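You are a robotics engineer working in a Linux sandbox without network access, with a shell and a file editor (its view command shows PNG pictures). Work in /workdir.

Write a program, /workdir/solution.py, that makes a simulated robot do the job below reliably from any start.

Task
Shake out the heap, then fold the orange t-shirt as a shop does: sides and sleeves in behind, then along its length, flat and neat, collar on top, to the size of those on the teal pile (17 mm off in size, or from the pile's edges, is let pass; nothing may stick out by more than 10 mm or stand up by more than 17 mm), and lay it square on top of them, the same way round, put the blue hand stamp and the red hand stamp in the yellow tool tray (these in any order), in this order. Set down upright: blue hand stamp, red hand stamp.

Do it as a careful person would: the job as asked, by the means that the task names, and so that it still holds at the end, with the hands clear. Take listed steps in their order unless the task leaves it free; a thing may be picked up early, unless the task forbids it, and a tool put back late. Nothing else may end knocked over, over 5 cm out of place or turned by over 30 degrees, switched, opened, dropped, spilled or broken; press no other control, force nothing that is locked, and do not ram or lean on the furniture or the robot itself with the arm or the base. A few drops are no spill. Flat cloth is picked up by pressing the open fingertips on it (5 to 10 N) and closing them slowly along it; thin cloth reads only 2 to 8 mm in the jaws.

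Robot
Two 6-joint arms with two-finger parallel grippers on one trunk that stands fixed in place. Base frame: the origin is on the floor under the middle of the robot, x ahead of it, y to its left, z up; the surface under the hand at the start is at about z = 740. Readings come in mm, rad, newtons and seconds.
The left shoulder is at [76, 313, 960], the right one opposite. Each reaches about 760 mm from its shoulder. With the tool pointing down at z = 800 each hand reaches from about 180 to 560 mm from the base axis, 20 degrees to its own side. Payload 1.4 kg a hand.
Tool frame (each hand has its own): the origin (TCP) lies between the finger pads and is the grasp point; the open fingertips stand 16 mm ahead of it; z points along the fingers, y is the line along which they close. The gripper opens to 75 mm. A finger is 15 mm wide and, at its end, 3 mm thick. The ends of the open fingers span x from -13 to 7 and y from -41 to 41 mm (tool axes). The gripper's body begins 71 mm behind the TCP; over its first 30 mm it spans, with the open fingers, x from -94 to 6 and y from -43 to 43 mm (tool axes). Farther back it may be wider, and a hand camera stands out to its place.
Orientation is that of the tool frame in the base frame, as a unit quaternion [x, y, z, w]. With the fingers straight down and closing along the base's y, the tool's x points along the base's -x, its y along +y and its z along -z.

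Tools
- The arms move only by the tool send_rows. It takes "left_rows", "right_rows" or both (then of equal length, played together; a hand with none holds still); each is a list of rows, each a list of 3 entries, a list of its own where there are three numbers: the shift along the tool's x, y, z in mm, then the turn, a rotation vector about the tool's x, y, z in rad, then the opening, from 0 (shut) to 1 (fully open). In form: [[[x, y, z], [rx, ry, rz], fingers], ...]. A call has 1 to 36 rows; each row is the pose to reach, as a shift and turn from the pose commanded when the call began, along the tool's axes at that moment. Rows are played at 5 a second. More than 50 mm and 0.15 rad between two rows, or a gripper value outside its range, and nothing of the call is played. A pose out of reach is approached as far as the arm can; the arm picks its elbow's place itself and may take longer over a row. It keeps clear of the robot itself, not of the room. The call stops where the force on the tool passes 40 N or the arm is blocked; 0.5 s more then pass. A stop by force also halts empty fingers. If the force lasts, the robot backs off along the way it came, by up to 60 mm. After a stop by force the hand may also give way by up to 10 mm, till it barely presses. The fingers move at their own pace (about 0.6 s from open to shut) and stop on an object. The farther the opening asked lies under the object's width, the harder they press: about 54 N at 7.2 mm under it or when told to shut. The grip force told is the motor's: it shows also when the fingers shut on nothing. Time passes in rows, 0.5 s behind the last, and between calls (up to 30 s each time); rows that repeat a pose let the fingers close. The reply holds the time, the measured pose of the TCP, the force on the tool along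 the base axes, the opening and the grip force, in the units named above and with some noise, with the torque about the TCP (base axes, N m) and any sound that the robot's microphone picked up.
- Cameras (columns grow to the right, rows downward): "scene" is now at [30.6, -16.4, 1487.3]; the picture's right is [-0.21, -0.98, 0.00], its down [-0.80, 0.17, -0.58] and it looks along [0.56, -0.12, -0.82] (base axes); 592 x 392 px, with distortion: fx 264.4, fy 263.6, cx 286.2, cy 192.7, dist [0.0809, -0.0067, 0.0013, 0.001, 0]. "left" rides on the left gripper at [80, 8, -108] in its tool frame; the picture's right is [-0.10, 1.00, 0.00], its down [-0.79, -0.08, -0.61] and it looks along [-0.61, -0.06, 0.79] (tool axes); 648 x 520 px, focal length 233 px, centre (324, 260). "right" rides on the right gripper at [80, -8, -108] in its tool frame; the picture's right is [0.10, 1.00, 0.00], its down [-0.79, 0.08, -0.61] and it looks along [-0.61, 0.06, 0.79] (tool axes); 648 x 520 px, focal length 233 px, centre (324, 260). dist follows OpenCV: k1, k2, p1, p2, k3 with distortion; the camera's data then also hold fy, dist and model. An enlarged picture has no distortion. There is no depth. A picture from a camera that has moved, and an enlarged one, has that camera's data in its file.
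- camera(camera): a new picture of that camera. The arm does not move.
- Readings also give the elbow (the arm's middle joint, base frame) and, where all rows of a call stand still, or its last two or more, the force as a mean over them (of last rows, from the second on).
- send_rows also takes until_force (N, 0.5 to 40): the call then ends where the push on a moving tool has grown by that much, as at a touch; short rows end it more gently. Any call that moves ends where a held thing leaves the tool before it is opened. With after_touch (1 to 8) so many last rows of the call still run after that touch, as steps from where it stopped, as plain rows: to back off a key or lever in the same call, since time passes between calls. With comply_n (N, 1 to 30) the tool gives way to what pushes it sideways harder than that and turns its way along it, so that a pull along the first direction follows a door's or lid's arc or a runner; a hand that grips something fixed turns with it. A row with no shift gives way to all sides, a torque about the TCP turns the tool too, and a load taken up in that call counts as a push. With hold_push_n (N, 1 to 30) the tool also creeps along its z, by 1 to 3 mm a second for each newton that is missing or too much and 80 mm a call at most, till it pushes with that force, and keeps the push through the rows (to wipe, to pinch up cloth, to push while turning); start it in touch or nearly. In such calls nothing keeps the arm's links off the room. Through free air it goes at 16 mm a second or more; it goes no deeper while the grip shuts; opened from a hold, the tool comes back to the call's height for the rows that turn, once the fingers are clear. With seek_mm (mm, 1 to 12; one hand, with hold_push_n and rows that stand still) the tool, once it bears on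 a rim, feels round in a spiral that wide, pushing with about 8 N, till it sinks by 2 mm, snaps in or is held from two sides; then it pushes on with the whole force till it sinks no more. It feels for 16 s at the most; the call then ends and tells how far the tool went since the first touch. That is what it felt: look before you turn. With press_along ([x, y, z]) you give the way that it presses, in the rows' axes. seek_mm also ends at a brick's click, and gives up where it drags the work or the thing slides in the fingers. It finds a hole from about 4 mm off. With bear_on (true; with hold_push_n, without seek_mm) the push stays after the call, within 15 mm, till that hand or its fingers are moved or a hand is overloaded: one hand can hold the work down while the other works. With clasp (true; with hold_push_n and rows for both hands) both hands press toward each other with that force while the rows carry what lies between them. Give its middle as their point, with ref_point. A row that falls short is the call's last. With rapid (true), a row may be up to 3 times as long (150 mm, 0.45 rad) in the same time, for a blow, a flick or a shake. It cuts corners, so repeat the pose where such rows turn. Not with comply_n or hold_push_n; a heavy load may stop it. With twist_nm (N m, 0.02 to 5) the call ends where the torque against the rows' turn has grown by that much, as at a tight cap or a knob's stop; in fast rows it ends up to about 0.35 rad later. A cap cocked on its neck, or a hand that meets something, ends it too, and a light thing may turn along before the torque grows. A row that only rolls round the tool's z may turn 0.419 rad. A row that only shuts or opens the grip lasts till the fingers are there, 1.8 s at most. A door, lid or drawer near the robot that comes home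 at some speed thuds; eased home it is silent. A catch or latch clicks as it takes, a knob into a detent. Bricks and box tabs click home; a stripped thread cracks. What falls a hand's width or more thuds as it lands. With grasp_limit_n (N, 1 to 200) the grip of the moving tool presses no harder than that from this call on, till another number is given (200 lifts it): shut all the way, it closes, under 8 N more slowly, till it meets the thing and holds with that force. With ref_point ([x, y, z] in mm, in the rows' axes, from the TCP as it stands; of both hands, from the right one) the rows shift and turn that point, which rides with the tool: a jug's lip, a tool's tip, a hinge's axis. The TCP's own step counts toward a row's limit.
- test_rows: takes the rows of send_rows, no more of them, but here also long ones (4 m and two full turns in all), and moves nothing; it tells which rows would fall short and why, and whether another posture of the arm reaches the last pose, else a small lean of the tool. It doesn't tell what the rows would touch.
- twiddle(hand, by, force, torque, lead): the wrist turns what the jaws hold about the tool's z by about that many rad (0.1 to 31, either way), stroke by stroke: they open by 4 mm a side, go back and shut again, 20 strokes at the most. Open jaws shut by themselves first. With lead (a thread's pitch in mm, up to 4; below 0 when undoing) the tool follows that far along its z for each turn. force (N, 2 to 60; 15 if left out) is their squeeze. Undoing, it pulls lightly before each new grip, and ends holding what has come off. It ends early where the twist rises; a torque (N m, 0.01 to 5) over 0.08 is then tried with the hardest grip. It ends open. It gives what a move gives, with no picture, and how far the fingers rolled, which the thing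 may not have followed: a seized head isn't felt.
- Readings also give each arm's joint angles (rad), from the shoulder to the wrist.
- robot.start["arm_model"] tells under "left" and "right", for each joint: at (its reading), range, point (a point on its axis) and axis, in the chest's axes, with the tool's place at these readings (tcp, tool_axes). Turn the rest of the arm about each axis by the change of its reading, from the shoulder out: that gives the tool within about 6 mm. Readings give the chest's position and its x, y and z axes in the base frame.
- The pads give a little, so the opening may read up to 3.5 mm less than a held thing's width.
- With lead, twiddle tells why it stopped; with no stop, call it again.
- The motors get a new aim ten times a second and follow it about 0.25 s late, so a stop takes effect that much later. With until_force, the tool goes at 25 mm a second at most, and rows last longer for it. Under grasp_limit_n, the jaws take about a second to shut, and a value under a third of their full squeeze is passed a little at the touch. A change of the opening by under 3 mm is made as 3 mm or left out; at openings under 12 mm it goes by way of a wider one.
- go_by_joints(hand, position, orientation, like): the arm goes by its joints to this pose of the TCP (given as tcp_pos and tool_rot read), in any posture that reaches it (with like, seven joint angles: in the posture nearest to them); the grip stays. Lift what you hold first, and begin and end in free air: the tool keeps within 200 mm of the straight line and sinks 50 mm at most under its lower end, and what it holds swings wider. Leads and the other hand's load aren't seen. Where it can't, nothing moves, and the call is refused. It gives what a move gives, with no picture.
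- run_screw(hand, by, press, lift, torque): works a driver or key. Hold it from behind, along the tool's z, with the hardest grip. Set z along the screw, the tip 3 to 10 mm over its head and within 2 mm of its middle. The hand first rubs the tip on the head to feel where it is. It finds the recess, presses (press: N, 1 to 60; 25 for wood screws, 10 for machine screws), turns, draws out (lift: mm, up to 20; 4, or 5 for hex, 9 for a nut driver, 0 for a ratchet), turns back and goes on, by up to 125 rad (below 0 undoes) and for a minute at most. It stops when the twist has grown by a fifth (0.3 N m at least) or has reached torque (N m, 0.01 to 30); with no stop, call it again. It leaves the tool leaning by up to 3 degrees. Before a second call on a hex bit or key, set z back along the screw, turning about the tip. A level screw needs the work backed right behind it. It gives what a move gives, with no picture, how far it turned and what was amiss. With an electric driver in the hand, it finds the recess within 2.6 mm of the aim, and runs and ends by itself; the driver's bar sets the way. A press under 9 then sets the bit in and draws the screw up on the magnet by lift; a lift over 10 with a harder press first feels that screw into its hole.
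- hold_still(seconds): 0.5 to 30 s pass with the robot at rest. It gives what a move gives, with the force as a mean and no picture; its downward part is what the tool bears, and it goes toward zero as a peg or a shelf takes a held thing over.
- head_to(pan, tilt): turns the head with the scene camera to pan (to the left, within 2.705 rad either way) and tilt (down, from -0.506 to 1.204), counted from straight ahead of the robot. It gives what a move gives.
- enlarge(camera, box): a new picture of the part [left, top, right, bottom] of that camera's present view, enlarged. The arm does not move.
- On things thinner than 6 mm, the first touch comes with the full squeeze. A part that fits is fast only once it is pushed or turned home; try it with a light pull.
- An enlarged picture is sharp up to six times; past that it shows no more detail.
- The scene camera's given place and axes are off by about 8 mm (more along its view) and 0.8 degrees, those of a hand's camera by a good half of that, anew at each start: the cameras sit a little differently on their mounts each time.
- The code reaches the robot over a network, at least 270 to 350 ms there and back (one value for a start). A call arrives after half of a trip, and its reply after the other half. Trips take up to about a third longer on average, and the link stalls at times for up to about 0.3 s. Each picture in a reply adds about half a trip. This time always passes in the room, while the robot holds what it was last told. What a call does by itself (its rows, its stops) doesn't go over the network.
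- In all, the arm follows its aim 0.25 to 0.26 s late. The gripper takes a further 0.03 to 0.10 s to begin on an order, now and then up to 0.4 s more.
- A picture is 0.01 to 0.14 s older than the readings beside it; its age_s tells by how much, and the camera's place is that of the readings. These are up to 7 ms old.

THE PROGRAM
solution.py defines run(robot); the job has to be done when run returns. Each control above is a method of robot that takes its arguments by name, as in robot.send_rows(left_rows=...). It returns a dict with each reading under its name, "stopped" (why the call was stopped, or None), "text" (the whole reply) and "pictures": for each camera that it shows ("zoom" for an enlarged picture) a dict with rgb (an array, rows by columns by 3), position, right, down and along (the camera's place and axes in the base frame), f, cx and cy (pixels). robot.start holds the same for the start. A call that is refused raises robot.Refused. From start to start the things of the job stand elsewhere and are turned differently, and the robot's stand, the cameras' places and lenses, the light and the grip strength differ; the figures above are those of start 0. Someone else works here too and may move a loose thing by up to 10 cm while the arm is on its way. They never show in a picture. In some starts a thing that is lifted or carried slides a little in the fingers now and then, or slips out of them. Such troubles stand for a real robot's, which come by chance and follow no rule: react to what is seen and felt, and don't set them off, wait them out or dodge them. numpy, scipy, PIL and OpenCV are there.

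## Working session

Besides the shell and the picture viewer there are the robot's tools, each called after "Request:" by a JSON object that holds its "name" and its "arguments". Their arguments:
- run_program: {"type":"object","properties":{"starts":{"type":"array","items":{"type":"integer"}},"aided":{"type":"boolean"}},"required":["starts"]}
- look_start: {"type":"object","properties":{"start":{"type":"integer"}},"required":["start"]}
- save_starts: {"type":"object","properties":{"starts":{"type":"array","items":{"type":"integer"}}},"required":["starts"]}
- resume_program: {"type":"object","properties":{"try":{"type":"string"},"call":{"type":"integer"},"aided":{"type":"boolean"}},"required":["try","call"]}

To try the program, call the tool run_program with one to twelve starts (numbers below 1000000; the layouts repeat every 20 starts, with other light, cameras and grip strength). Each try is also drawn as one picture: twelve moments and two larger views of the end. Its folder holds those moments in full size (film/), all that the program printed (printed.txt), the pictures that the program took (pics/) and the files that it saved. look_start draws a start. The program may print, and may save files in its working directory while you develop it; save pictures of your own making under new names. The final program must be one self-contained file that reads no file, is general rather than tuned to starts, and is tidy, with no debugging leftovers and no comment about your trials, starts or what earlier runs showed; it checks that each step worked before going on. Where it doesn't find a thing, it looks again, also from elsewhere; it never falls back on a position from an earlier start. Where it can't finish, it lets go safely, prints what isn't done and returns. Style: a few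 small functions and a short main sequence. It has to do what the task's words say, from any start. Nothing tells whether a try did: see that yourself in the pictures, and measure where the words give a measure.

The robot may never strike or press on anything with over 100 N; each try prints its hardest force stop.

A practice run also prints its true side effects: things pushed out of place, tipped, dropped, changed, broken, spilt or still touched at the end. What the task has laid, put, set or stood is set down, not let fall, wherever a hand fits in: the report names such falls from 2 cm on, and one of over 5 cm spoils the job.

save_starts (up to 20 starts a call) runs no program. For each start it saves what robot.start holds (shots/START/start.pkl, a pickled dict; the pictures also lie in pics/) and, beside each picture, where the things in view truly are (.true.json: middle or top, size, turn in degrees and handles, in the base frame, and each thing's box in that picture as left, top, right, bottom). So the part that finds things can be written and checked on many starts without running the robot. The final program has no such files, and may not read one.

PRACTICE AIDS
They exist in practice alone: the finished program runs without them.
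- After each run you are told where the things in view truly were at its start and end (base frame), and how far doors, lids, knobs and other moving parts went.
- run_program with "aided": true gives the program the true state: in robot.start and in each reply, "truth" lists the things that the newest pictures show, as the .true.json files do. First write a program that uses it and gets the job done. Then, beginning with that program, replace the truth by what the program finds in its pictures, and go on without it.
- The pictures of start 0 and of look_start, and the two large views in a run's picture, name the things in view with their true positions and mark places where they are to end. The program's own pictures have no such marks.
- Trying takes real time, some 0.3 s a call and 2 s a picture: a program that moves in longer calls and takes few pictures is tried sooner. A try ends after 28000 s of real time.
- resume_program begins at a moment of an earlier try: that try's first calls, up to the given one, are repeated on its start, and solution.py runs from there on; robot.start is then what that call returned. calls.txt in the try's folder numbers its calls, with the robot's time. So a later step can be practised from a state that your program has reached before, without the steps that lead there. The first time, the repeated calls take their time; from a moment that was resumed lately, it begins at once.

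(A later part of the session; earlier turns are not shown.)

```bash
cd /workdir; cat src/c_shake.py src/d_fold.py
```

```text
# ---------------------------------------------------------------- handling cloth

# A kind of pinch: the jaws' opening, the least gap that means a catch, the heights of the cloth's edge, the press in N,
# how far (rad) the outer finger dips, whether the hand camera can guide it, what the cloth lies on and where to look.
Pinch = namedtuple("Pinch", "gap least heights force dip guided floor area", defaults=(TABLE, WORK_AREA))
AT_EDGE = Pinch(38, 1.2, (CLOTH,), 8, 0.14, True)
AT_SHOULDERS = Pinch(66, 2.9, (CLOTH + 5,), 7, 0.1, True)
AT_PACK = Pinch(60, 5.0, (CLOTH + 12,), 8, 0.16, False)
ANYWHERE = Pinch(56, 1.2, (CLOTH + 10,), 8, 0.0, False, TABLE, WHOLE_TABLE)
OTHER_DIPS = (0, -0.1, 0.11, -0.19)


def press_and_close(rig, view, hand, spot, level, kind):
    """Presses the open fingertips on the spot, guided by the hand's camera where it can see, and closes them slowly."""
    slope = rig.sight(hand)[2] * kind.guided

    def miss(trust):
        if trust and slope > GRAZING:
            shift, differ = shift_seen(rig, hand, view, spot)
            if differ < 0.25:
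                rig.offset[hand][:2] += trust * shift
            elif slope > STEEP:
                rig.found[hand], rig.offset[hand] = rig.found[hand][:-1], np.zeros(3)
                raise Mishap("the cloth is not where it was seen")
        return vec(spot - rig.place(hand)[:2], 0)

    def sink(force):
        return pressing(hand, vec(spot, level), rig.aim[hand].turn, force)

    rise, error = [], miss(slope > STEEP)
    touch = vec(rig.goal(hand)[:2], level)
    for trust in (1, 0.7, 0.6):
        touch += error * (0.8 if rise else 1)
        rig.move(*rise, {hand: Goal(touch + (0, 0, 24))}, {hand: Goal(touch + (0, 0, 9))},
                 {hand: Goal(touch + sink(kind.force)), "step": 5}, REST)
        push = rig.state[hand + "_wrist_force"][2]
        if push > 3:
            rig.offset[hand][2] = np.clip(rig.reading(hand)[0][2] - level, -5, 5)
        error = miss(trust)
        touch = vec((rig.goal(hand) - sink(kind.force))[:2], level)
        if np.linalg.norm(error) < 6 or not kind.guided:
            break
        rise = [{hand: Goal(touch + (0, 0, 28))}]
    for share in (1, 0.7, 0.5):
        deep = touch + share * sink(kind.force + 0.7 * np.clip(kind.force - push, -4, 6))
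        with contextlib.suppress(Mishap):
            closing = [{hand: Goal(deep - (0, 0, 1 - gap / 30), gap=gap)} for gap in np.arange(rig.gap(hand) - 7, 12, -7)]
            rig.move({hand: Goal(deep), "step": 5}, *closing, {hand: Goal(gap=0)}, REST, {hand: Goal(touch)})
            note("pinched", hand, "miss", error[:2], "z", rig.place(hand)[2], "gap", rig.gap(hand), "offset", rig.offset[hand], "view", rig.sight(hand)[2], "knack", rig.misses[hand], "push", push)  #dbg
            break
    if slope > STEEP and hand in holding(rig):
        rig.found[hand].append(rig.offset[hand][:2].copy())


def hovering(rig, hand, spot, line, turn, kind):
    """The hand's goal just over a spot, with another dip for each pinch that it has missed, and the height of touch."""
    jaw = unit(turn.apply([0, 1, 0])[:2])
    turn = leaning(-OTHER_DIPS[rig.misses[hand] % len(OTHER_DIPS)] * jaw * np.sign(jaw @ line)) * turn
    level = kind.floor + 1 + max(turn.apply([x, y, 0])[2] for x in (-5, 5) for y in (-kind.gap / 2, kind.gap / 2))
    return Goal(vec(spot, level + 26), turn, kind.gap), level


def pinch_with(rig, view, hand, spot, line, turn, kind):
    """One hand's pinch; where it catches too little, it tries once more, farther in."""
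    for again in (False, True):
        goal, level = hovering(rig, hand, spot - 6 * again * line, line, turn, kind)
        if again:
            rig.move({hand: Goal(gap=kind.gap)}, rig.shifted(vec(0, 0, 40), [hand], rows=2), {hand: goal}, REST)
        press_and_close(rig, view, hand, goal.place[:2], level, kind)
        if (0.88 if again else 1) * kind.least < rig.gap(hand) < 20:
            return
        rig.misses[hand] += int(rig.gap(hand) < 1.2)
    raise Mishap(f"the {hand} hand did not get hold of the cloth")


def pinch(rig, choose, kind=AT_EDGE, turns=None):
    """Pinches the cloth up at the {hand: (spot, line toward its edge)} that choose(view) gives.

    After misses it looks anew and takes a wider bite.
    """
    narrow = kind.gap
    for gap in np.maximum(narrow, (38, 50, 62)):
        view, kind = look(rig, heights=kind.heights, area=kind.area), kind._replace(gap=gap)
        spots = {hand: (spot - (gap - narrow) / 2 * line, line) for hand, (spot, line) in choose(view).items()}
        rig.offset.update({hand: vec(rig.usual_offset(hand), 0) for hand in spots})
        chosen = turns or pinch_turns(rig, spots, kind.dip)
        goals = {hand: hovering(rig, hand, *spots[hand], chosen[hand], kind)[0] for hand in spots}
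        draw(view, "pinch", [spot for spot, _ in spots.values()]); tell()  #dbg
        try:
            for hand in spots:
                rig.catch_up(hand)
            rig.move({hand: goal._replace(place=np.maximum(goal.place, (300, -999, 0)) + (0, SIDE[hand] * 60, 120)) for hand, goal in goals.items()},
                     {hand: Goal(goal.place + (0, 0, 64)) for hand, goal in goals.items()}, goals, REST)
            for hand in spots:
                pinch_with(rig, view, hand, *spots[hand], chosen[hand], kind)
            return
        except Mishap as mishap:
            print("Mishap in pinch:", mishap)  #dbg
            let_go(rig, spots)
    raise Mishap("the cloth could not be pinched up")


def holding(rig):
    return [hand for hand in SIDE if rig.aim[hand].gap == 0 and rig.gap(hand) > 0.5]


def check_hold(rig, hands=SIDE):
    if not set(hands) <= set(holding(rig)):
        raise Mishap("the cloth slipped from the fingers")


def let_go(rig, hands=SIDE):
    """Opens the hands where they are, lifts them off and parks them; arms that hinder each other first move apart."""
    for _ in range(3):
        with contextlib.suppress(Mishap):
            return rig.move({hand: Goal(gap=max(36, rig.aim[hand].gap)) for hand in hands}, REST, rig.shifted(vec(0, 0, 40), hands, rows=2),
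                            {hand: Goal(vec(rig.goal(hand)[:2], max(900, rig.goal(hand)[2] + 40))) for hand in hands},
                            {hand: parked(hand) for hand in hands})
        for hand in hands:
            with contextlib.suppress(Mishap):
                rig.move(rig.shifted(vec(0, SIDE[hand] * 60, 10), [hand], rows=3))
    raise Mishap("the hands cannot get clear")


# ---------------------------------------------------------------- shaking out

def pair(x, y, z, width, turn=0.0, toe=None, **pace):
    """Both hands, so far apart about a middle, on a line that is turned from the y axis."""
    half = vec(leftward(along(turn)) * width / 2, 0)
    return {**{hand: Goal(vec(x, y, z) + side * half, None if toe is None else down(turn / 2 - side * toe))
               for hand, side in SIDE.items()}, **pace}


def left_turned(leg, turn):
    return {**leg, "left": Goal(leg["left"].place, turn)}


def shake(rig, x, y, z, width):
    rig.move(*[pair(x + swing, y, z, width, step=140) for swing in (60, -60, 60, -60, 60, -60, 0)], {"rows": 3}, rapid=True)
    check_hold(rig)


def hang(rig, x, y, z, width, widest):
    """Lifts the held cloth clear, draws it taut and shakes it; gives the distance between the hands."""
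    apart = rig.goal("left") - rig.goal("right")
    turn, start = bearing(apart) - np.pi / 2, np.linalg.norm(apart)
    width = max(240, min(start + 60, width))
    rig.move(rig.shifted(vec(0, 0, 70), rows=3), pair(400, y + 30 * abs(turn), 1000, min(start, width), 0.55 * turn, 0.3),
             pair(x, y, z, width, toe=0.25))
    check_hold(rig)
    while width < widest:
        width += 30
        rig.move(pair(x, y, z, width), REST)
        pull = sum(side * (rig.goal(hand) - rig.place(hand))[1] for hand, side in SIDE.items())
        if pull > 17:
            width -= pull - 10
            break
    shake(rig, x, y, z, width)
    return width


def lay_down(rig, y, width):
    """Draws the hanging cloth down flat, its lower edge farthest from the robot and in the head camera's sight."""
    rig.move(pair(620, y, 1140, width), pair(545, y, 1030, width, step=140), pair(340, y, 845, width, step=100),
             left_turned(pair(270, y, 770, width, toe=0.7), down(-0.7, (0, -0.4))), rapid=True)


def put_down(rig, y):
    """After a mishap: lays cloth that still hangs from a hand on the table, and parks the hands."""
    if any(rig.place(hand)[2] > 880 for hand in holding(rig)):
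        y -= 110 * sum(SIDE[hand] for hand in holding(rig))
        with contextlib.suppress(Mishap):
            rig.move({hand: Goal(vec(np.maximum(rig.goal(hand)[:2], (330, -999)), 1100)) for hand in SIDE}, pair(400, y, 1170, 300, toe=0.25))
            lay_down(rig, y, 300)
    let_go(rig)


def outermost(view, directions):
    """For {hand: direction} the spots just inside the outline's farthest point in that direction that the hand reaches."""
    def within_reach(hand):
        return view.edge[(np.linalg.norm(view.edge - SHOULDER[hand][:2], axis=1) < 645) & (view.edge[:, 0] > 205)]

    return {hand: (farthest(within_reach(hand), view.middle, out, 999) - 11 * out, out) for hand, out in directions.items()}


def heap_ends(view):
    apart = np.linalg.norm(view.edge[:, None] - view.edge[None], axis=-1)
    ends = sorted(view.edge[list(np.unravel_index(apart.argmax(), apart.shape))], key=lambda end: -end @ vec(0.3, 1))
    return outermost(view, {hand: side * unit(ends[0] - ends[1]) for hand, side in SIDE.items()})


def sleeve_tips(view):
    return outermost(view, {hand: unit(vec(-0.2, side)) for hand, side in SIDE.items()})


def hem_corners(view):
    hem = find_hem(view)
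    if not hem:
        raise Mishap("the hem does not lie free")
    across = unit(hem[0] - hem[1])
    return {hand: (corner - 9 * side * across - 9 * hem[2], unit(side * across + 0.3 * hem[2]))
            for (hand, side), corner in zip(SIDE.items(), hem)}


def fetch(rig, y, pile):
    """The nearer hand takes the cloth by its middle, wherever it lies, and lays it out across the lane."""
    def middle(view):
        return view.xy.reshape(-1, 2)[ndimage.distance_transform_edt(view.shape).argmax()]

    spot = middle(look(rig, area=WHOLE_TABLE))
    hand, side = ("left", 1) if spot[1] > 0 else ("right", -1)
    on_pile = (np.abs(pile.local(spot) - (PACK[0] / 2, 0)) < np.add(PACK, 50) / 2).all()
    kind = ANYWHERE._replace(floor=PILE_TOP, heights=(PILE_TOP + 15,)) if on_pile else ANYWHERE
    pinch(rig, lambda view: {hand: (middle(view), leftward(outward(hand, spot)))}, kind)
    rig.move(rig.shifted(vec(0, 0, 70), [hand], rows=3), {hand: Goal(vec(max(spot[0], 330), spot[1], 1170), down())},
             *[{hand: Goal(vec(380, y + side * v, z))} for v, z in ((-130, 1170), (-110, 1050), (110, 775))])
    let_go(rig)


def turn_round(rig):
    """Lays the held edge down along x and takes it again with the hands exchanged."""
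    def turned(y, z, share):
        leg = pair(425, y, z, 340 - 100 * share, 1.75 * share)
        return {"left": Goal(leg["left"].place, down(-0.3 - 0.5 * share, (0, -0.8 * share))),
                "right": Goal(leg["right"].place, down(0.3 + 0.8 * share, share * vec(-0.15, 0.2)))}

    def ends(view):
        outs = {hand: unit(vec(side, 0.7)) for hand, side in SIDE.items()}
        return {hand: (farthest(view.edge, left_at[hand], out, 70) - 12 * out, out) for hand, out in outs.items()}

    rig.move(rig.shifted(vec(30, 0, 70), rows=3), turned(-130, 1120, 0), {"rows": 3}, turned(-160, 1080, 0.45),
             turned(-170, 940, 0.7), turned(-95, 830, 0.92), turned(-10, 775, 1), turned(0, 760, 1))
    left_at = {"left": rig.place("right")[:2], "right": rig.place("left")[:2]}
    let_go(rig)
    pinch(rig, ends)


def open_up(rig, y, turned):
    """Shakes the held shirt and lays it down, from hold to hold, till it lies on its face with the hem free."""
    tucked = 0
    for _ in range(9):
        lay_down(rig, y, hang(rig, 400, y, 1170, 340, 460))
        view = look(rig)
        draw(view, "laid"); tell()  #dbg
        hem = find_hem(view)
        if hem and not turned and face_up(view):
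            turn_round(rig)
            turned = True
        elif hem and stitched(view, *hem):
            return let_go(rig)
        elif hem and tucked < 2:
            tucked += 1
        else:
            hand = "left" if farthest(view.edge, view.middle, vec(1, 0), 999)[1] > y else "right"
            let_go(rig, [hand])
            pinch(rig, lambda view: outermost(view, {hand: unit(vec(1, 0.4 * SIDE[hand]))}))
            tucked, turned = 0, False
    raise Mishap("the shirt does not come open")


def lay_flat(rig, lane):
    """Takes the shirt up by its hem and swings it down, collar first, till it lies open; gives its frame, None if face up."""
    def over(u, z, **pace):
        return pair(*lane.at(u, 0), z, 300, lane.angle, **pace)

    pinch(rig, hem_corners)
    hang(rig, 340, lane.at(170, 0)[1], 1250, 240, 300)
    lane = lane.moved(-np.mean([rig.offset[hand][0] for hand in SIDE]), 0)
    for attempt in range(3):
        if attempt:
            rig.move(over(380, 830), over(200, 1100), over(100, 1250))
            shake(rig, *lane.at(100, 0), 1250, 300)
        rig.move(over(170, 1240), {"rows": 2}, over(-20, 1200, step=100), over(95, 1060, step=110),
                 over(380, 810, step=110), over(418, 758, rows=3), rapid=True)
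        check_hold(rig)
        view = look(rig)
        frame = lane.fitted(view.edge, np.arange(220, 361, 20))
        width = np.median(np.diff(frame.span(view.edge, 1, np.arange(220, 361, 20))))
        length = frame.span(view.edge, 0, vec(-40, 0, 40))[:, 1].max()
        reach = frame.local(view.edge)[:, 1]
        draw(view, "flat", [frame.at(0, 0), frame.at(436, 0), rig.place("left"), rig.place("right")]); tell(); note("flat", frame.origin, frame.angle, "lane", lane.origin, lane.angle, "width", width, "length", length, "sleeves", reach.max(), reach.min(), "area", view.area(view.shape), "white", view.area(white_print(view)))  #dbg
        if view.area(white_print(view)) > 800:
            return None
        if 305 < width < 345 and length > 400 and min(reach.max(), -reach.min()) > (175 if attempt else 195):
            let_go(rig)
            return frame
    raise Mishap("the shirt does not lie flat")


def lane_beside(pile):
    """The frame in which the shirt is to lie flat: its sleeves between pile and table's edge, its hem within reach."""
    y = np.clip(pile.at(PACK[0] / 2, 0)[1] - 375, -140, -45)
    angle = min(0.3, np.arctan2(-15 - y, 316))
    return Frame(vec(250, y - 104 * np.sin(angle)), angle)


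def shake_out(rig, lane):
    """Takes the held shirt to lying flat on its face in the lane; gives its frame."""
    for turned in (False, True):
        if turned:
            let_go(rig)
            pinch(rig, sleeve_tips)
            turn_round(rig)
        open_up(rig, lane.at(104, 0)[1] - 15, turned)
        frame = lay_flat(rig, lane)
        if frame:
            return frame
    raise Mishap("the shirt keeps lying face up")



# ---------------------------------------------------------------- folding

def turn_over(rig, hand, end):
    """Carries the pinched edge over to the end, so that the cloth behind it rolls over, and lets go of it there."""
    spot, turn = rig.place(hand)[:2], rig.wish[hand]
    inward, rise = unit(end - spot), min(80, 0.5 * np.linalg.norm(end - spot))
    arc = [{hand: Goal(vec(spot + (end - spot) * (1 - np.cos(angle)) / 2,
                           743 + rise * np.sin(angle) + 12 * angle / np.pi + 8 * (angle < 1.6)),
                       leaning(-0.5 * inward * angle / np.pi) * turn), "step": 35} for angle in np.pi * np.arange(1, 7) / 6]
    rig.move(*arc, REST)
    note("turned", hand, spot, "to", end, "miss", rig.place(hand) - vec(end, 755))  #dbg
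    check_hold(rig, [hand])
    last = rig.goal(hand)
    rig.move({hand: Goal(gap=28)}, {hand: Goal(last + vec(20 * inward, 6)), "rows": 3},
             {hand: Goal(last + vec(20 * inward, 110), turn)}, {hand: parked(hand)})


def fold_side(rig, frame, hand):
    """Turns one side over onto the back along a line that slants in toward the hem: first near the hem, then by the sleeve."""
    side = SIDE[hand]
    out = side * frame.axes[1]

    def seam(view):
        return {hand: (frame.at(390, side * ((side * frame.span(view.edge, 1, [390])).max() - 11)), out)}

    def sleeve(view):
        return {hand: (farthest(view.edge, frame.at(145, side * 205), unit(out - 0.15 * frame.axes[0]), 90) - 12 * out, out)}

    normal = unit(out + 0.035 * frame.axes[0])
    for choose, drawn_along in ((seam, 0), (sleeve, 40 * frame.axes[0] - 19 * out)):
        pinch(rig, choose)
        note("sleeve", hand, frame.local(rig.place(hand)[:2]))  #dbg
        flat = rig.place(hand)[:2] - drawn_along
        turn_over(rig, hand, flat - 2 * normal * ((flat - frame.at(94, side * 99.5)) @ normal))


def fold_sides(rig, frame):
    """Turns in both sides with their sleeves; gives the strip's frame."""
    for hand in SIDE:
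        fold_side(rig, frame, hand)
    view = look(rig, heights=AT_SHOULDERS.heights)
    frame = frame.fitted(view.edge, np.arange(60, 341, 20))
    chest, hem = np.split(frame.span(view.edge, 1, np.arange(50, 391, 20)), 2)
    draw(view, "strip", [frame.at(0, 0), frame.at(436, 0)]); tell(); note("strip", frame.origin, frame.angle, "\n", np.vstack([chest, hem]).T.round(0)); zoom(rig, "z_strip", frame.at(220, 0), 250)  #dbg
    if np.abs(chest).max() > 107 or np.abs(hem).max() > 99 or not 167 < np.median(np.diff(chest)) < 196:
        raise Mishap("the sides of the shirt are not folded in to the pile's width")
    return frame


def shoulder_turn(hand, angle, tip, lean=0.5):
    """Jaws that close along the shirt and lean in from its sides, so that the two hands have room."""
    yaw = angle - np.pi / 2 if hand == "left" else min(angle, 0.15) + np.pi / 2
    return down(yaw, lean * along(yaw) + tip * along(angle))


def at_shoulders(frame, u, z, tip, lean=0.5, **pace):
    leans = {"left": lean, "right": min(lean, np.interp(frame.at(u, -73)[1], (-240, -160), (0.5, 1)))}
    return {**{hand: Goal(frame.at(u, side * 73, z), shoulder_turn(hand, frame.angle, tip, leans[hand])) for hand, side in SIDE.items()}, **pace}


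def fold_length(rig, frame):
    """Lifts the strip by its shoulders, which draws the hem nearer, and lays the collar half over on the hem half.

    Gives the pack's frame and the two ends of the hem under it.
    """
    def shoulders(view):
        nonlocal frame
        frame = frame.fitted(view.edge, np.arange(60, 341, 20))
        return {hand: (frame.at(39 + 3 * side, side * 70), -frame.axes[0]) for hand, side in SIDE.items()}

    pinch(rig, shoulders, AT_SHOULDERS, {hand: shoulder_turn(hand, frame.angle, AT_SHOULDERS.dip) for hand in SIDE})
    rig.move(*[at_shoulders(frame, *stage) for stage in ((45, 790, 0.1), (30, 870, 0.15, 0.7), (-25, 910, 0.1, 1.0))], REST)
    check_hold(rig)
    view = look(rig, heights=AT_SHOULDERS.heights)
    hem = np.median(frame.span(view.edge, 0, np.arange(-30, 31, 15))[:, 1])
    sides = np.median(frame.span(view.edge, 1, hem - vec(20, 30, 40)), 0)
    draw(view, "raised", [frame.at(hem, v) for v in sides]); tell(); note("raised hem", hem, "sides", sides); zoom(rig, "z_raised", frame.at(130, 0), 200)  #dbg
    if not 135 < sides[1] - sides[0] < 200:
        raise Mishap("the hem does not lie straight")
    ends, frame, end = np.array([frame.at(hem, v) for v in sides]), frame.moved(0, 0, sides.mean() / hem), hem + 2
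    rig.move(at_shoulders(frame, -10, 900, 0.1))
    rig.move(*[at_shoulders(frame, *stage, step=140) for stage in ((end - 140, 900, 0), (end - 45, 840, -0.3), (end, 776, -0.55))],
             REST, rapid=True)
    check_hold(rig)
    note("fold end", end, [(frame.local(rig.place(hand)[:2]), round(rig.place(hand)[2])) for hand in SIDE]); zoom(rig, "z_over", frame.at(hem - 80, 0), 160)  #dbg
    stroke = vec(50 * frame.axes[0], 0)
    rig.move({hand: Goal(gap=26) for hand in SIDE}, rig.shifted(stroke, rows=4),
             {hand: Goal(rig.goal(hand) + 1.1 * stroke + (0, side * 26, 140)) for hand, side in SIDE.items()},
             {hand: parked(hand) for hand in SIDE})
    return frame.moved(end + 55, 0, np.pi), ends


# ---------------------------------------------------------------- laying it on the pile

def find_pile(rig):
    """The frame of the pile's top shirt, whose collar points away from the robot."""
    view = look(rig, "teal", PILE_LAYERS, STOCK_AREA)
    frame = Frame(view.middle + (PACK[0] / 2, 0), np.pi).fitted(view.edge, np.arange(50, 191, 10))
    frame = frame.moved(-7, 3, 0.015)       # the lower shirt shows at two of the top one's edges
    draw(view, "pile", [frame.at(0, 0), frame.at(229, 0)], [view.edge]); note("pile", frame.at(114.5, 0), frame.angle - np.pi, truth("teal") and (truth("teal")["centre"], truth("teal")["yaw"]))  #dbg
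    return frame


def measure_pack(view, frame):
    """The frame of the folded shirt that lies about there, and its length and width."""
    frame = frame.fitted(view.edge, np.arange(70, 191, 10))
    length = np.median(frame.span(view.edge, 0, np.arange(-60, 61, 15))[:, 1])
    draw(view, "pack", [frame.at(0, 0), frame.at(length, 0)], [view.edge], k=1.5); note("pack", frame.origin, frame.angle, "length", length, frame.span(view.edge, 0, np.arange(-70, 71, 14)).T.round(0), "\n", frame.span(view.edge, 1, np.arange(40, 191, 15)).T.round(0))  #dbg
    sides = frame.span(view.edge, 1, np.arange(70, 191, 10))
    width = np.median(np.diff(sides))
    if not (216 < length < 245 and 168 < width < 198) or np.abs(sides).max() > width / 2 + 11:
        raise Mishap("the shirt is not folded neatly to the pile's size")
    return frame, length, width


def holding_pack(frame, u, z, roll=0.75, tip=0.0, **pace):
    """Both hands on the sides of the pack, with the fingers leaning inward; tipped, they hold its collar end up."""
    forward, left = -frame.axes
    return {**{hand: Goal(frame.at(u, -side * 67, z), leaning(tip * forward) * down(frame.angle - np.pi, -roll * side * left))
               for hand, side in SIDE.items()}, **pace}


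def lift_pack(rig, frame, hem):
    """Pinches all layers just inside the hem's ends and lifts the pack; gives its length and width and where it is held."""
    length = width = grip = None

    def sides(view):
        nonlocal frame, length, width, grip
        frame, length, width = measure_pack(view, frame)
        under = frame.local(hem)
        grip = np.clip(under[:, 0].mean() + 22, 55, 105)
        note("grip", grip, "hem at", under.ravel(), "size", length, width)  #dbg
        left, right = np.clip(np.median(frame.span(view.edge, 1, grip + vec(-10, 0, 10)), 0), under[:, 1].min() - 5, under[:, 1].max() + 5)
        return {"left": (frame.at(grip, left + 21), -frame.axes[1]), "right": (frame.at(grip, right - 21), frame.axes[1])}

    pinch(rig, sides, AT_PACK)
    rig.move(*[holding_pack(frame, *stage) for stage in ((grip + 4, 790, 0.3), (grip + 30, 850, 0.4), (150, 915, 0.5), (150, 1030, 0.5))])
    check_hold(rig)
    return length, width, grip


def seen_on_pile(rig, pile):
    return look(rig, heights=(PILE_TOP + 5, PILE_TOP + 26), area=around(pile.at(PACK[0] / 2, 0), 180))


def off_square(rig, pile, length, width):
    """How the pack lies off the pile, by its fold and its left side: along, across and turned."""
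    view, vs = seen_on_pile(rig, pile), np.arange(-50, 51, 10)
    side, fold = pile.span(view.edge, 1, np.arange(130, 191, 6))[:, 0], pile.span(view.edge, 0, vs)[:, 1]
    draw(view, "land", [pile.at(u, v) for u in (0, 229) for v in (-94, 94)] + [rig.place(h) for h in SIDE], [view.edge], k=2); note("land:", np.median(fold) - (PACK[0] + length - 5) / 2, np.median(side) + width / 2 + 6, "turned", -stats.theilslopes(fold, vs)[0], "side", side.round(0), "fold", fold.round(0), [(pile.local(rig.place(hand)[:2]), round(rig.place(hand)[2])) for hand in SIDE]); square()  #dbg
    return np.median(fold) - (PACK[0] + length - 5) / 2, np.median(side) + width / 2 + 6, -stats.theilslopes(fold, vs)[0]


def lay_on_pile(rig, pile, length, width, grip):
    """Lays the pack's fold on the pile, a little too near, anew if askew; draws it into place, lowers the collar and lets go."""
    frame, tip = pile, 0.45
    rig.move(holding_pack(frame, 140, 1030, 0.5, step=35))
    for attempt in range(3):
        rig.move(holding_pack(frame, 205, 1000, 0.5, step=35), REST)
        rig.move(*[holding_pack(frame, grip + u, z, 0.75, share * tip, step=25)
                   for u, z, share in ((115, 915, 0.2), (75, 876, 0.6), (45, 852, 1), (16, 835, 1))], REST)
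        check_hold(rig)
        u, v, turned = off_square(rig, pile, length, width)
        if attempt == 2 or max(-2 * u, abs(v), 100 * abs(turned)) < 7 + 2 * attempt:
            break
        rig.move(holding_pack(frame, grip + 30, 880, 0.75, tip, step=25), holding_pack(frame, grip + 50, 990, 0.5, step=30))
        frame = frame.moved(max(0, 10 - u), -0.9 * v, -0.6 * np.clip(turned, -0.15, 0.15), 160)
    for _ in range(3):
        if u > 2:
            frame = frame.moved(-min(u, 20), -0.5 * v)
            rig.move(holding_pack(frame, grip + 16, 834, 0.75, tip, rows=3), REST)
            u, v, _ = off_square(rig, pile, length, width)
    rig.move(holding_pack(frame, grip + 14, 808, 0.75, 0.3 * tip), REST)
    off_square(rig, pile, length, width)  #dbg
    back = {hand: rig.aim[hand].turn.apply([0, 0, -1]) for hand in SIDE}
    rig.move({hand: Goal(rig.goal(hand) + (0, 0, 6), gap=36) for hand in SIDE}, REST)
    rig.move({**{hand: Goal(rig.goal(hand) + 55 * back[hand] * (1, 1, 0.3)) for hand in SIDE}, "rows": 5},
             {hand: Goal(rig.goal(hand) + 90 * back[hand] + (0, 0, 60)) for hand in SIDE}, {hand: parked(hand) for hand in SIDE})


def pat_flat(rig, pile):
    """Pats the shirt on the pile down with the left hand's open fingertips."""
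    legs = [{"left": Goal(pile.at(90, 0, 950), gap=52)}]
    for u, v in ((85, -50), (85, 50), (145, 50), (145, -50), (200, -50), (200, 50)):
        spot = pile.at(u, v, PILE_TOP + 10)
        over = {"left": Goal(spot + (0, 0, 62), down(pile.angle - np.pi, 0.3 * pile.axes[0]))}
        legs += [over, {"left": Goal(spot + (0, 0, 30))}, {"left": Goal(spot + pressing("left", spot, over["left"].turn, 10)), "step": 14}, over]
    try:
        rig.move(*legs, {"left": Goal(pile.at(150, 0, 950))}, {"left": parked("left")})
    except Mishap:
        let_go(rig, ["left"])


def check_on_pile(rig, pile):
    """Compares the shirt's four edges with the pile's; seen from aside, its thickness adds a little to its outline."""
    view = look(rig, heights=(PILE_TOP + 14,), area=around(pile.at(PACK[0] / 2, 0), 180))
    points = pile.local(view.edge)
    off = vec(np.percentile(points, 1, 0), np.percentile(points, 99, 0)) - (2, -PACK[1] / 2 - 4, PACK[0] + 4, PACK[1] / 2 + 6)
    draw(view, "final", [pile.at(u, v) for u in (0, 229) for v in (-94, 94)], [view.edge], k=2); tell(); note("final", off, pile.span(view.edge, 0, np.arange(-70, 71, 14)).T.round(0), "\n", pile.span(view.edge, 1, np.arange(40, 191, 15)).T.round(0)); zoom(rig, "z_final", pile.at(115, 0), 150, 790); square()  #dbg
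    if np.abs(off).max() > 14:
        raise Mishap("the shirt does not lie square on the pile")
```

```bash
cd /workdir; cat src/e_stamps.py src/f_main.py src/dev.py exp/e7.py build.py; ls runs/064* | head -30
```

```text
# ---------------------------------------------------------------- the stamps

CROSSWISE = 1.6     # the roll at which the hand reaches farthest and its camera stays high


def stamp_turn(spot, lean, roll):
    out = outward("left", spot)
    return down(bearing(out) + roll, lean * out)


def lean_for(spots, roll):
    """How far the left hand has to lean to reach stamps at all these spots."""
    turns = [reachable("left", vec(spot, KNOB + 20), stamp_turn(spot, 0, roll), 0.06) for spot in spots]
    return max(np.arccos(min(1, -turn.apply([0, 0, 1])[2])) for turn in turns)


def on_knob(spot, grip, above=0.0):
    """The left hand, with its grip's lean and roll, so far above the knob of a stamp that stands at the spot."""
    turn = stamp_turn(spot, *grip)
    return Goal(vec(spot, KNOB + above) + turn.apply([0, 0, TIP[2]]), turn)


def come_down(rig, goal, lag, start=24):
    """Brings the left hand to the goal from straight above, so that it lags alike each time; gives that lag."""
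    rig.move({"left": goal._replace(place=goal.place + lag + (0, 0, start)), "step": 30}, {"left": Goal(goal.place + lag), "step": 9}, REST)
    return np.clip(rig.goal("left") - rig.place("left"), -13, 13)


def see_stamp(rig, colour, near):
    """Where the hand camera sees the stamp, and the points of other things that stand round it."""
    close = Map(hand_picture(rig, "left"), around(near, 150), HANDLE)
    handle = close.thing(colour)
    if close.area(handle) < 100:
        raise Mishap(f"the {colour} stamp is not under the hand")
    others = np.any([close.mask(other) for other in COLOURS if other not in (colour, "orange")], 0) & close.seen
    others = ndimage.binary_opening(others & ~ndimage.binary_dilation(handle, iterations=4), np.ones((4, 4)))
    draw(close, "stamp", [close.xy[handle].mean(0), rig.place("left")], k=2); note("stamp", colour, near, close.xy[handle].mean(0) - near, close.area(handle), "hand", rig.place("left"), (truth(colour) or {}).get("centre"))  #dbg
    return close.xy[handle].mean(0), close.xy[others]


def free_roll(spot, others):
    """A roll, best crosswise to the arm, at which the open fingers come down round the stamp clear of other things."""
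    def crowding(roll):
        u, v = Frame(spot, bearing(outward("left", spot)) + roll).local(others).T
        return (np.hypot(u, np.maximum(np.abs(v) - 30, 0)) < 15).sum() + 8 * abs(roll - CROSSWISE)

    return min(CROSSWISE - 0.4 * np.arange(8), key=crowding)


def take_stamp(rig, colour, spot, target):
    """Follows the stamp with the hand camera, feels for its height and grips its knob; gives its place and the grip."""
    rig.offset["left"][:], roll, lag = 0, CROSSWISE, np.zeros(3)
    rig.catch_up("left")
    rig.move({"left": on_knob(spot, (lean_for([spot, target], roll), roll), 130)._replace(gap=60)})
    for _ in range(4):
        grip = lean_for([spot, target], roll), roll
        lag = come_down(rig, on_knob(spot, grip, 48), lag)
        last, (spot, others) = spot, see_stamp(rig, colour, spot)
        roll = min(roll, free_roll(spot, others))
        if np.linalg.norm(spot - last) < 15 and roll == grip[1]:
            break
    beside = vec((on_knob(spot, grip).place + lag)[:2], MAT + 2 + 30 * abs(stamp_turn(spot, *grip).apply([0, 1, 0])[2]))
    rig.move({"left": Goal(beside + (0, 0, 60))}, {"left": Goal(beside + (0, 0, 12)), "step": 16},
             {"left": Goal(beside + pressing("left", beside, stamp_turn(spot, *grip), 5)), "step": 5}, REST)
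    rig.offset["left"][2] = np.clip(rig.reading("left")[0][2] - beside[2], -14, 14)
    note("felt", rig.offset["left"][2], "grip", grip)  #dbg
    for slack in (4, 5, 6, 8):
        lag = 0.25 * lag + 0.75 * come_down(rig, on_knob(spot, grip), lag)
        spot = see_stamp(rig, colour, spot)[0]
        note("closing", on_knob(spot, grip).place - rig.place("left"))  #dbg
        if np.abs(on_knob(spot, grip).place - rig.place("left")).max() < slack:
            break
    else:
        raise Mishap(f"the hand does not get round the {colour} stamp")
    rig.move({"left": Goal(gap=34)}, {"left": Goal(gap=0)}, {"rows": 2})
    note("gripped", rig.gap("left"))  #dbg
    if not 12 < rig.gap("left") < 26:
        raise Mishap(f"the hand did not close on the {colour} stamp")
    return spot, grip


def fit_tray(picture, near):
    """The frame, with u along its length, in which the tray's outline best covers the yellow at its foot and rim."""
    foot, rim = (Map(picture, around(near, 240), z) for z in (MAT, TRAY_RIM))
    vote = ((2 * (foot.thing("yellow") & rim.thing("yellow")) - 1) * (foot.seen & rim.seen)).astype(np.float32)
    cells, best = (np.moveaxis(np.indices((145, 145)), 0, -1) - 72) * Map.CELL, (0, None)
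    for angle in np.arange(-1.5, 1.6, 0.06):
        inside = (np.abs(Frame(0, angle).local(cells)) < np.divide(TRAY, 2) - 3).all(-1)
        _, score, _, (column, row) = cv2.minMaxLoc(cv2.matchTemplate(vote, inside.astype(np.float32), cv2.TM_CCORR))
        best = max(best, (score / inside.sum(), Frame(rim.xy[row + 72, column + 72], angle)), key=lambda found: found[0])
    note("tray", best[1] and (best[1].origin, best[1].angle), "score", best[0], (truth("tool tray") or {}).get("centre"))  #dbg
    if best[0] < 0.08:
        raise Mishap("the tray is not where it was seen")
    return best[1]


def find_tray(rig):
    view = look(rig, "yellow", (MAT, TRAY_RIM), STOCK_AREA)
    return fit_tray(view.picture, view.middle)


def find_stamp(rig, colour):
    return look(rig, colour, (HANDLE,), STOCK_AREA, 150).middle


def carry_stamp(rig, grip, spot, above):
    """Lifts the held stamp so far above the mat and carries it over the spot."""
    high = on_knob(spot, grip, above).place + np.clip(rig.goal("left") - rig.place("left"), -13, 13) * (1, 1, 0)
    rig.move({"left": Goal(vec(rig.goal("left")[:2], high[2] + 8)), "rows": 3}, REST)
    high[2] += np.clip(rig.goal("left") - rig.place("left"), -13, 13)[2]
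    rig.move({"left": Goal(high, stamp_turn(spot, *grip)), "step": 30}, REST)
    if rig.gap("left") < 8:
        raise Mishap("the stamp slipped from the fingers")


def stand_stamp(rig, grip, spot, standing, height):
    """Lowers the held stamp from that height till it stands at the spot, opens the hand and parks it."""
    lag = come_down(rig, on_knob(spot, grip, standing + 14), rig.goal("left") - rig.place("left"), height - 14)
    come_down(rig, on_knob(spot, grip, standing - 4), lag * (0.7, 0.7, 1), 16)
    note("stood at", rig.place("left") - on_knob(spot, grip, standing).place)  #dbg
    rig.move({"left": Goal(gap=44)}, {"rows": 2}, rig.shifted(vec(0, 0, 70), ["left"], rows=3),
             rig.shifted(vec(0, 0, 150), ["left"]), {"left": parked("left")})


def in_tray(tray, spot):
    return (np.abs(tray.local(spot)) < np.divide(TRAY, 2) - 10).all()


def put_stamp(rig, colour, other, u):
    """Stands one stamp in the tray, at u along it, carrying it higher where the other one is in the way."""
    target, neighbour = find_tray(rig).at(u, 0), find_stamp(rig, other)
    spot, grip = take_stamp(rig, colour, find_stamp(rig, colour), target)
    held = rig.place("left")[2] - on_knob(spot, grip).place[2]
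    height = 56 if np.linalg.norm(np.linspace(spot, target, 30) - neighbour, axis=1).min() < 38 else 38
    standing = held + TRAY_FLOOR - MAT
    try:
        for _ in range(3):
            carry_stamp(rig, grip, target, standing + height)
            last, target = target, fit_tray(hand_picture(rig, "left"), target).at(u, 0)
            if np.linalg.norm(target - last) < 20:
                break
        stand_stamp(rig, grip, target, standing, height)
    except Mishap:
        if "left" in holding(rig):
            carry_stamp(rig, grip, spot, held + height)
            stand_stamp(rig, grip, spot, held, height)
        raise
    note("stamp now", find_tray(rig).local(find_stamp(rig, colour)))  #dbg
    if not in_tray(find_tray(rig), find_stamp(rig, colour)):
        raise Mishap(f"the {colour} stamp does not stand in the tray")


# ---------------------------------------------------------------- the job

def fold_and_stack(rig, lane):
    frame = shake_out(rig, lane)
    keep(frame=frame)  #dbg
    frame = fold_sides(rig, frame)
    keep(frame=frame); EXTRA(rig, "strip", frame)  #dbg
    frame, hem = fold_length(rig, frame)
    pile = find_pile(rig)
    keep(frame=frame, pile=pile, hem=hem); zoom(rig, "z_pack", frame.at(115, 0), 150); tell(); EXTRA(rig, "pack", frame)  #dbg
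    lay_on_pile(rig, pile, *lift_pack(rig, frame, hem))
    seen_on_pile(rig, pile); square(); zoom(rig, "z_left", pile.at(115, 0), 150, 790)  #dbg
    pat_flat(rig, pile)
    check_on_pile(rig, pile)
    EXTRA(rig, "final", pile)  #dbg


def do_shirt(rig):
    """Does the shirt; after a mishap it is put down, taken up anew and shaken out again."""
    note("VARIANT", VARIANT, truth("teal") and layout())  #dbg
    pile = find_pile(rig)
    lane = lane_beside(pile)
    y = lane.at(104, 0)[1]
    keep(pile=pile, lane=lane)  #dbg
    for attempt in range(5):
        try:
            try:
                if look(rig, area=WHOLE_TABLE).middle[1] > y + 170:
                    raise Mishap("the shirt lies outside the lane")
                pinch(rig, sleeve_tips if attempt else heap_ends)
            except Mishap:
                fetch(rig, y, pile)
                pinch(rig, heap_ends)
            return fold_and_stack(rig, lane)
        except Mishap as mishap:
            print("Starting the shirt again:", mishap)
            put_down(rig, y)
    raise Mishap("the shirt is not folded and on the pile")


def do_stamp(rig, colour, other, u):
    for _ in range(3):
        try:
            return put_stamp(rig, colour, other, u)
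        except Mishap as mishap:
            print("Starting the stamp again:", mishap)
            let_go(rig, ["left"])
    raise Mishap(f"the {colour} stamp does not stand in the tray")


def run(robot):
    rig = Rig(robot)
    try:
        calibrate(rig)
    except Mishap as mishap:
        print("Nothing is done:", mishap)
        return
    for step, *arguments in ((do_shirt,), (do_stamp, "red", "blue", 18), (do_stamp, "blue", "red", -42)):
        if step is do_stamp and VARIANT.get("nostamps"): break  #dbg
        try:
            step(rig, *arguments)
        except Mishap as mishap:
            print("Not done:", mishap)


# ======== development aids
import time as _time, pickle as _pickle, traceback as _tb
np.set_printoptions(precision=1, suppress=True, linewidth=220)
CAP = globals().get('CAP', [1e9]); VARIANT = globals().get('VARIANT', {}); EXTRA = globals().get('EXTRA', lambda *a: None)
_lines, _log, _truth, _rigs, _keep = [], [], {}, {}, {}
def layout():
    c = truth('teal')['centre'][:2]; P = [(311,330),(318,314),(322,345),(325,346),(316,239),(337,397),(323,333),(321,343),(321,344),(313,332),(330,329),(311,311),(323,328),(322,321),(326,373),(328,289),(319,312),(334,369),(324,314),(319,343)]
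    return int(np.argmin(np.linalg.norm(np.array(P) - c, axis=1)))
def ticket(batch):
    import os
    for i in range(99):
        try: os.mkdir(f'/tmp/ticket_{batch}_{i}'); note('TICKET', i, os.getcwd()); return i
        except FileExistsError: pass
def keep(**frames): _keep.update({k: (f.origin, f.angle) if isinstance(f, Frame) else f for k, f in frames.items()})
def resumed(robot, folder, n):
    saved = _pickle.load(open(f'/workdir/runs/{folder}/rig.pkl', 'rb')); rig = Rig(robot); state, kept = _pickle.loads(saved[n]); robot.n = n
    vars(rig).update(state); rig.aim = {h: Goal(*g) for h, g in rig.aim.items()}; rig.scene = saved['scene']; _keep.update(kept)
    return rig, {k: Frame(*v) if isinstance(v, tuple) else v for k, v in kept.items()}
def zoom(rig, name, spot, reach=90, z=750):
    cv2.imwrite(f'{len(_log):03d}_{name}.png', head_picture(rig, around(spot, reach), (z, z + 20))['rgb'][..., ::-1])
def note(*a): _lines.append('      ' + ' '.join(f'{x:.2f}' if isinstance(x, (float, np.floating)) else str(x).replace('array', '') for x in a))
print = lambda *a: _lines.append('PRINT ' + ' '.join(map(str, a)))
def show(rig, hands):
    o = rig.state
    _rigs[rig.robot.n] = _pickle.dumps(({k: {h: tuple(g) for h, g in v.items()} if k == 'aim' else v for k, v in vars(rig).items() if k not in ('robot', 'state', 'scene')}, _keep))
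    if hasattr(rig, 'scene'): _rigs['scene'] = rig.scene
    for h in hands:
        _lines.append(f"        {h[0]} goal {rig.goal(h).round(0)} z {rig.aim[h].turn.apply([0,0,1]).round(1)} err {rig.reading(h)[0]-rig.aim[h].place} F {np.array(o.get(h+'_mean force', o[h+'_wrist_force']))} gap {o[h+'_finger_gap']}")
def truth(word='orange'):
    t = [t for k, t in _truth.items() if word in k]
    return t[0] if t else None
def tell():
    t = truth()
    if t: note('truth', str(t['own_corners']).replace('.0', ''), 'neck', t['neck'], 'open', t['lies_open'], 'top', t['top_z'], 'rect', str(t['corners']).replace('.0', ''))
def square():
    t, p = truth(), truth('teal')
    if not t or not p: return
    a = np.radians(p['yaw']) - np.pi / 2; true = Frame(vec(p['centre'][:2]) - 114.5 * along(a), a)
    note('square', [true.local(vec(c[:2])).round().astype(int).tolist() for c in t['corners']], 'neck', true.local(vec(t['neck'][:2])).round(), 'z', t['centre'][2], 'top', t['top_z'])
def draw(m, name, pts=(), lines=(), k=1.0):
    rgb = cv2.remap(m.picture['rgb'], m.pixel, None, cv2.INTER_LINEAR); rgb[~m.seen] //= 2
    im = cv2.resize(rgb[::-1, ::-1, ::-1], None, fx=k, fy=k, interpolation=cv2.INTER_CUBIC); H, W = rgb.shape[:2]
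    def px(q): i, j = (np.asarray(q)[:2] - m.origin) / m.CELL; return (int((W - 0.5 - j) * k), int((H - 0.5 - i) * k))
    for l in lines: cv2.polylines(im, [np.array([px(q) for q in l])], False, (255, 255, 0), 1)
    for q in pts: cv2.circle(im, px(q), 2, (255, 0, 0), -1)
    cv2.imwrite(f'{len(_log):03d}_{name}.png', im)
class _Logged:
    def __init__(s, robot): s.robot, s.start, s.Refused, s.n = robot, robot.start, robot.Refused, 0; s.keep(s.start)
    def keep(s, o):
        seen = {}
        for t in o.get('truth') or []: seen.setdefault(t['name'], t)
        _truth.update(seen)
    def __getattr__(s, name):
        def call(**k):
            t = _time.time(); o = getattr(s.robot, name)(**k); s.keep(o); _log.append((name, o))
            if name not in ('camera', 'enlarge'):
                s.n += 1
                _lines.append(f'[{len(_log)}|{s.n}] {name} {"push " if "hold_push_n" in k else ""}real {_time.time()-t:.0f}s t={o.get("time")} ' + str([l[:200] for l in o['text'].split('\n') if not l.startswith(('left_', 'right_', 'time', 'chest', 'head pan', 'right joints', 'left joints', 'taken', 'stops so'))] or ''))
                open('log.txt', 'w').write('\n'.join(_lines) + '\n')
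                if o.get('time', 0) > CAP[0]: CAP[0] = 1e9; raise TimeoutError('cap')
            return o
        return call
_run = globals().get('experiment') or run
def run(robot):
    try: _run(_Logged(robot))
    except Exception: _lines.append(_tb.format_exc())
    finally:
        open('log.txt', 'w').write('\n'.join(_lines) + '\n'); _pickle.dump(_rigs, open('rig.pkl', 'wb')); _pickle.dump([('start', robot.start)] + _log, open('log.pkl', 'wb'))
CAP = [800]; VARIANT = {}; main = run
def EXTRA(rig, stage, frame): pass
def experiment(robot): main(robot)
"""build.py [final] [extra files]: joins src/?_*.py into solution.py"""
import sys,glob
a=sys.argv[1:]; s=''.join(open(f).read() for f in sorted(glob.glob('/workdir/src/?_*.py')))
if a[:1]==['final']: s=''.join(l for l in s.splitlines(True) if not l.rstrip().endswith('#dbg')).rstrip()+'\n'
else: s+='\n'.join(open(f).read() for f in a)+open('/workdir/src/dev.py').read()
open('/workdir/solution.py','w').write(s); compile(s,'solution.py','exec')
runs/064_start200:
009_pile.png
011_pinch.png
014_regl.png
016_regl.png
018_regr.png
020_regr.png
031_laid.png
034_pinch.png
037_regl.png
039_regr.png
041_regr.png
050_laid.png
052_pinch.png
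054_regl.png
056_regl.png
058_regl.png
060_regr.png
062_regr.png
069_flat.png
071_pinch.png
074_regl.png
078_pinch.png
080_regl.png
082_regl.png
084_regl.png
088_pinch.png
091_regr.png
093_regr.png
095_regr.png
```

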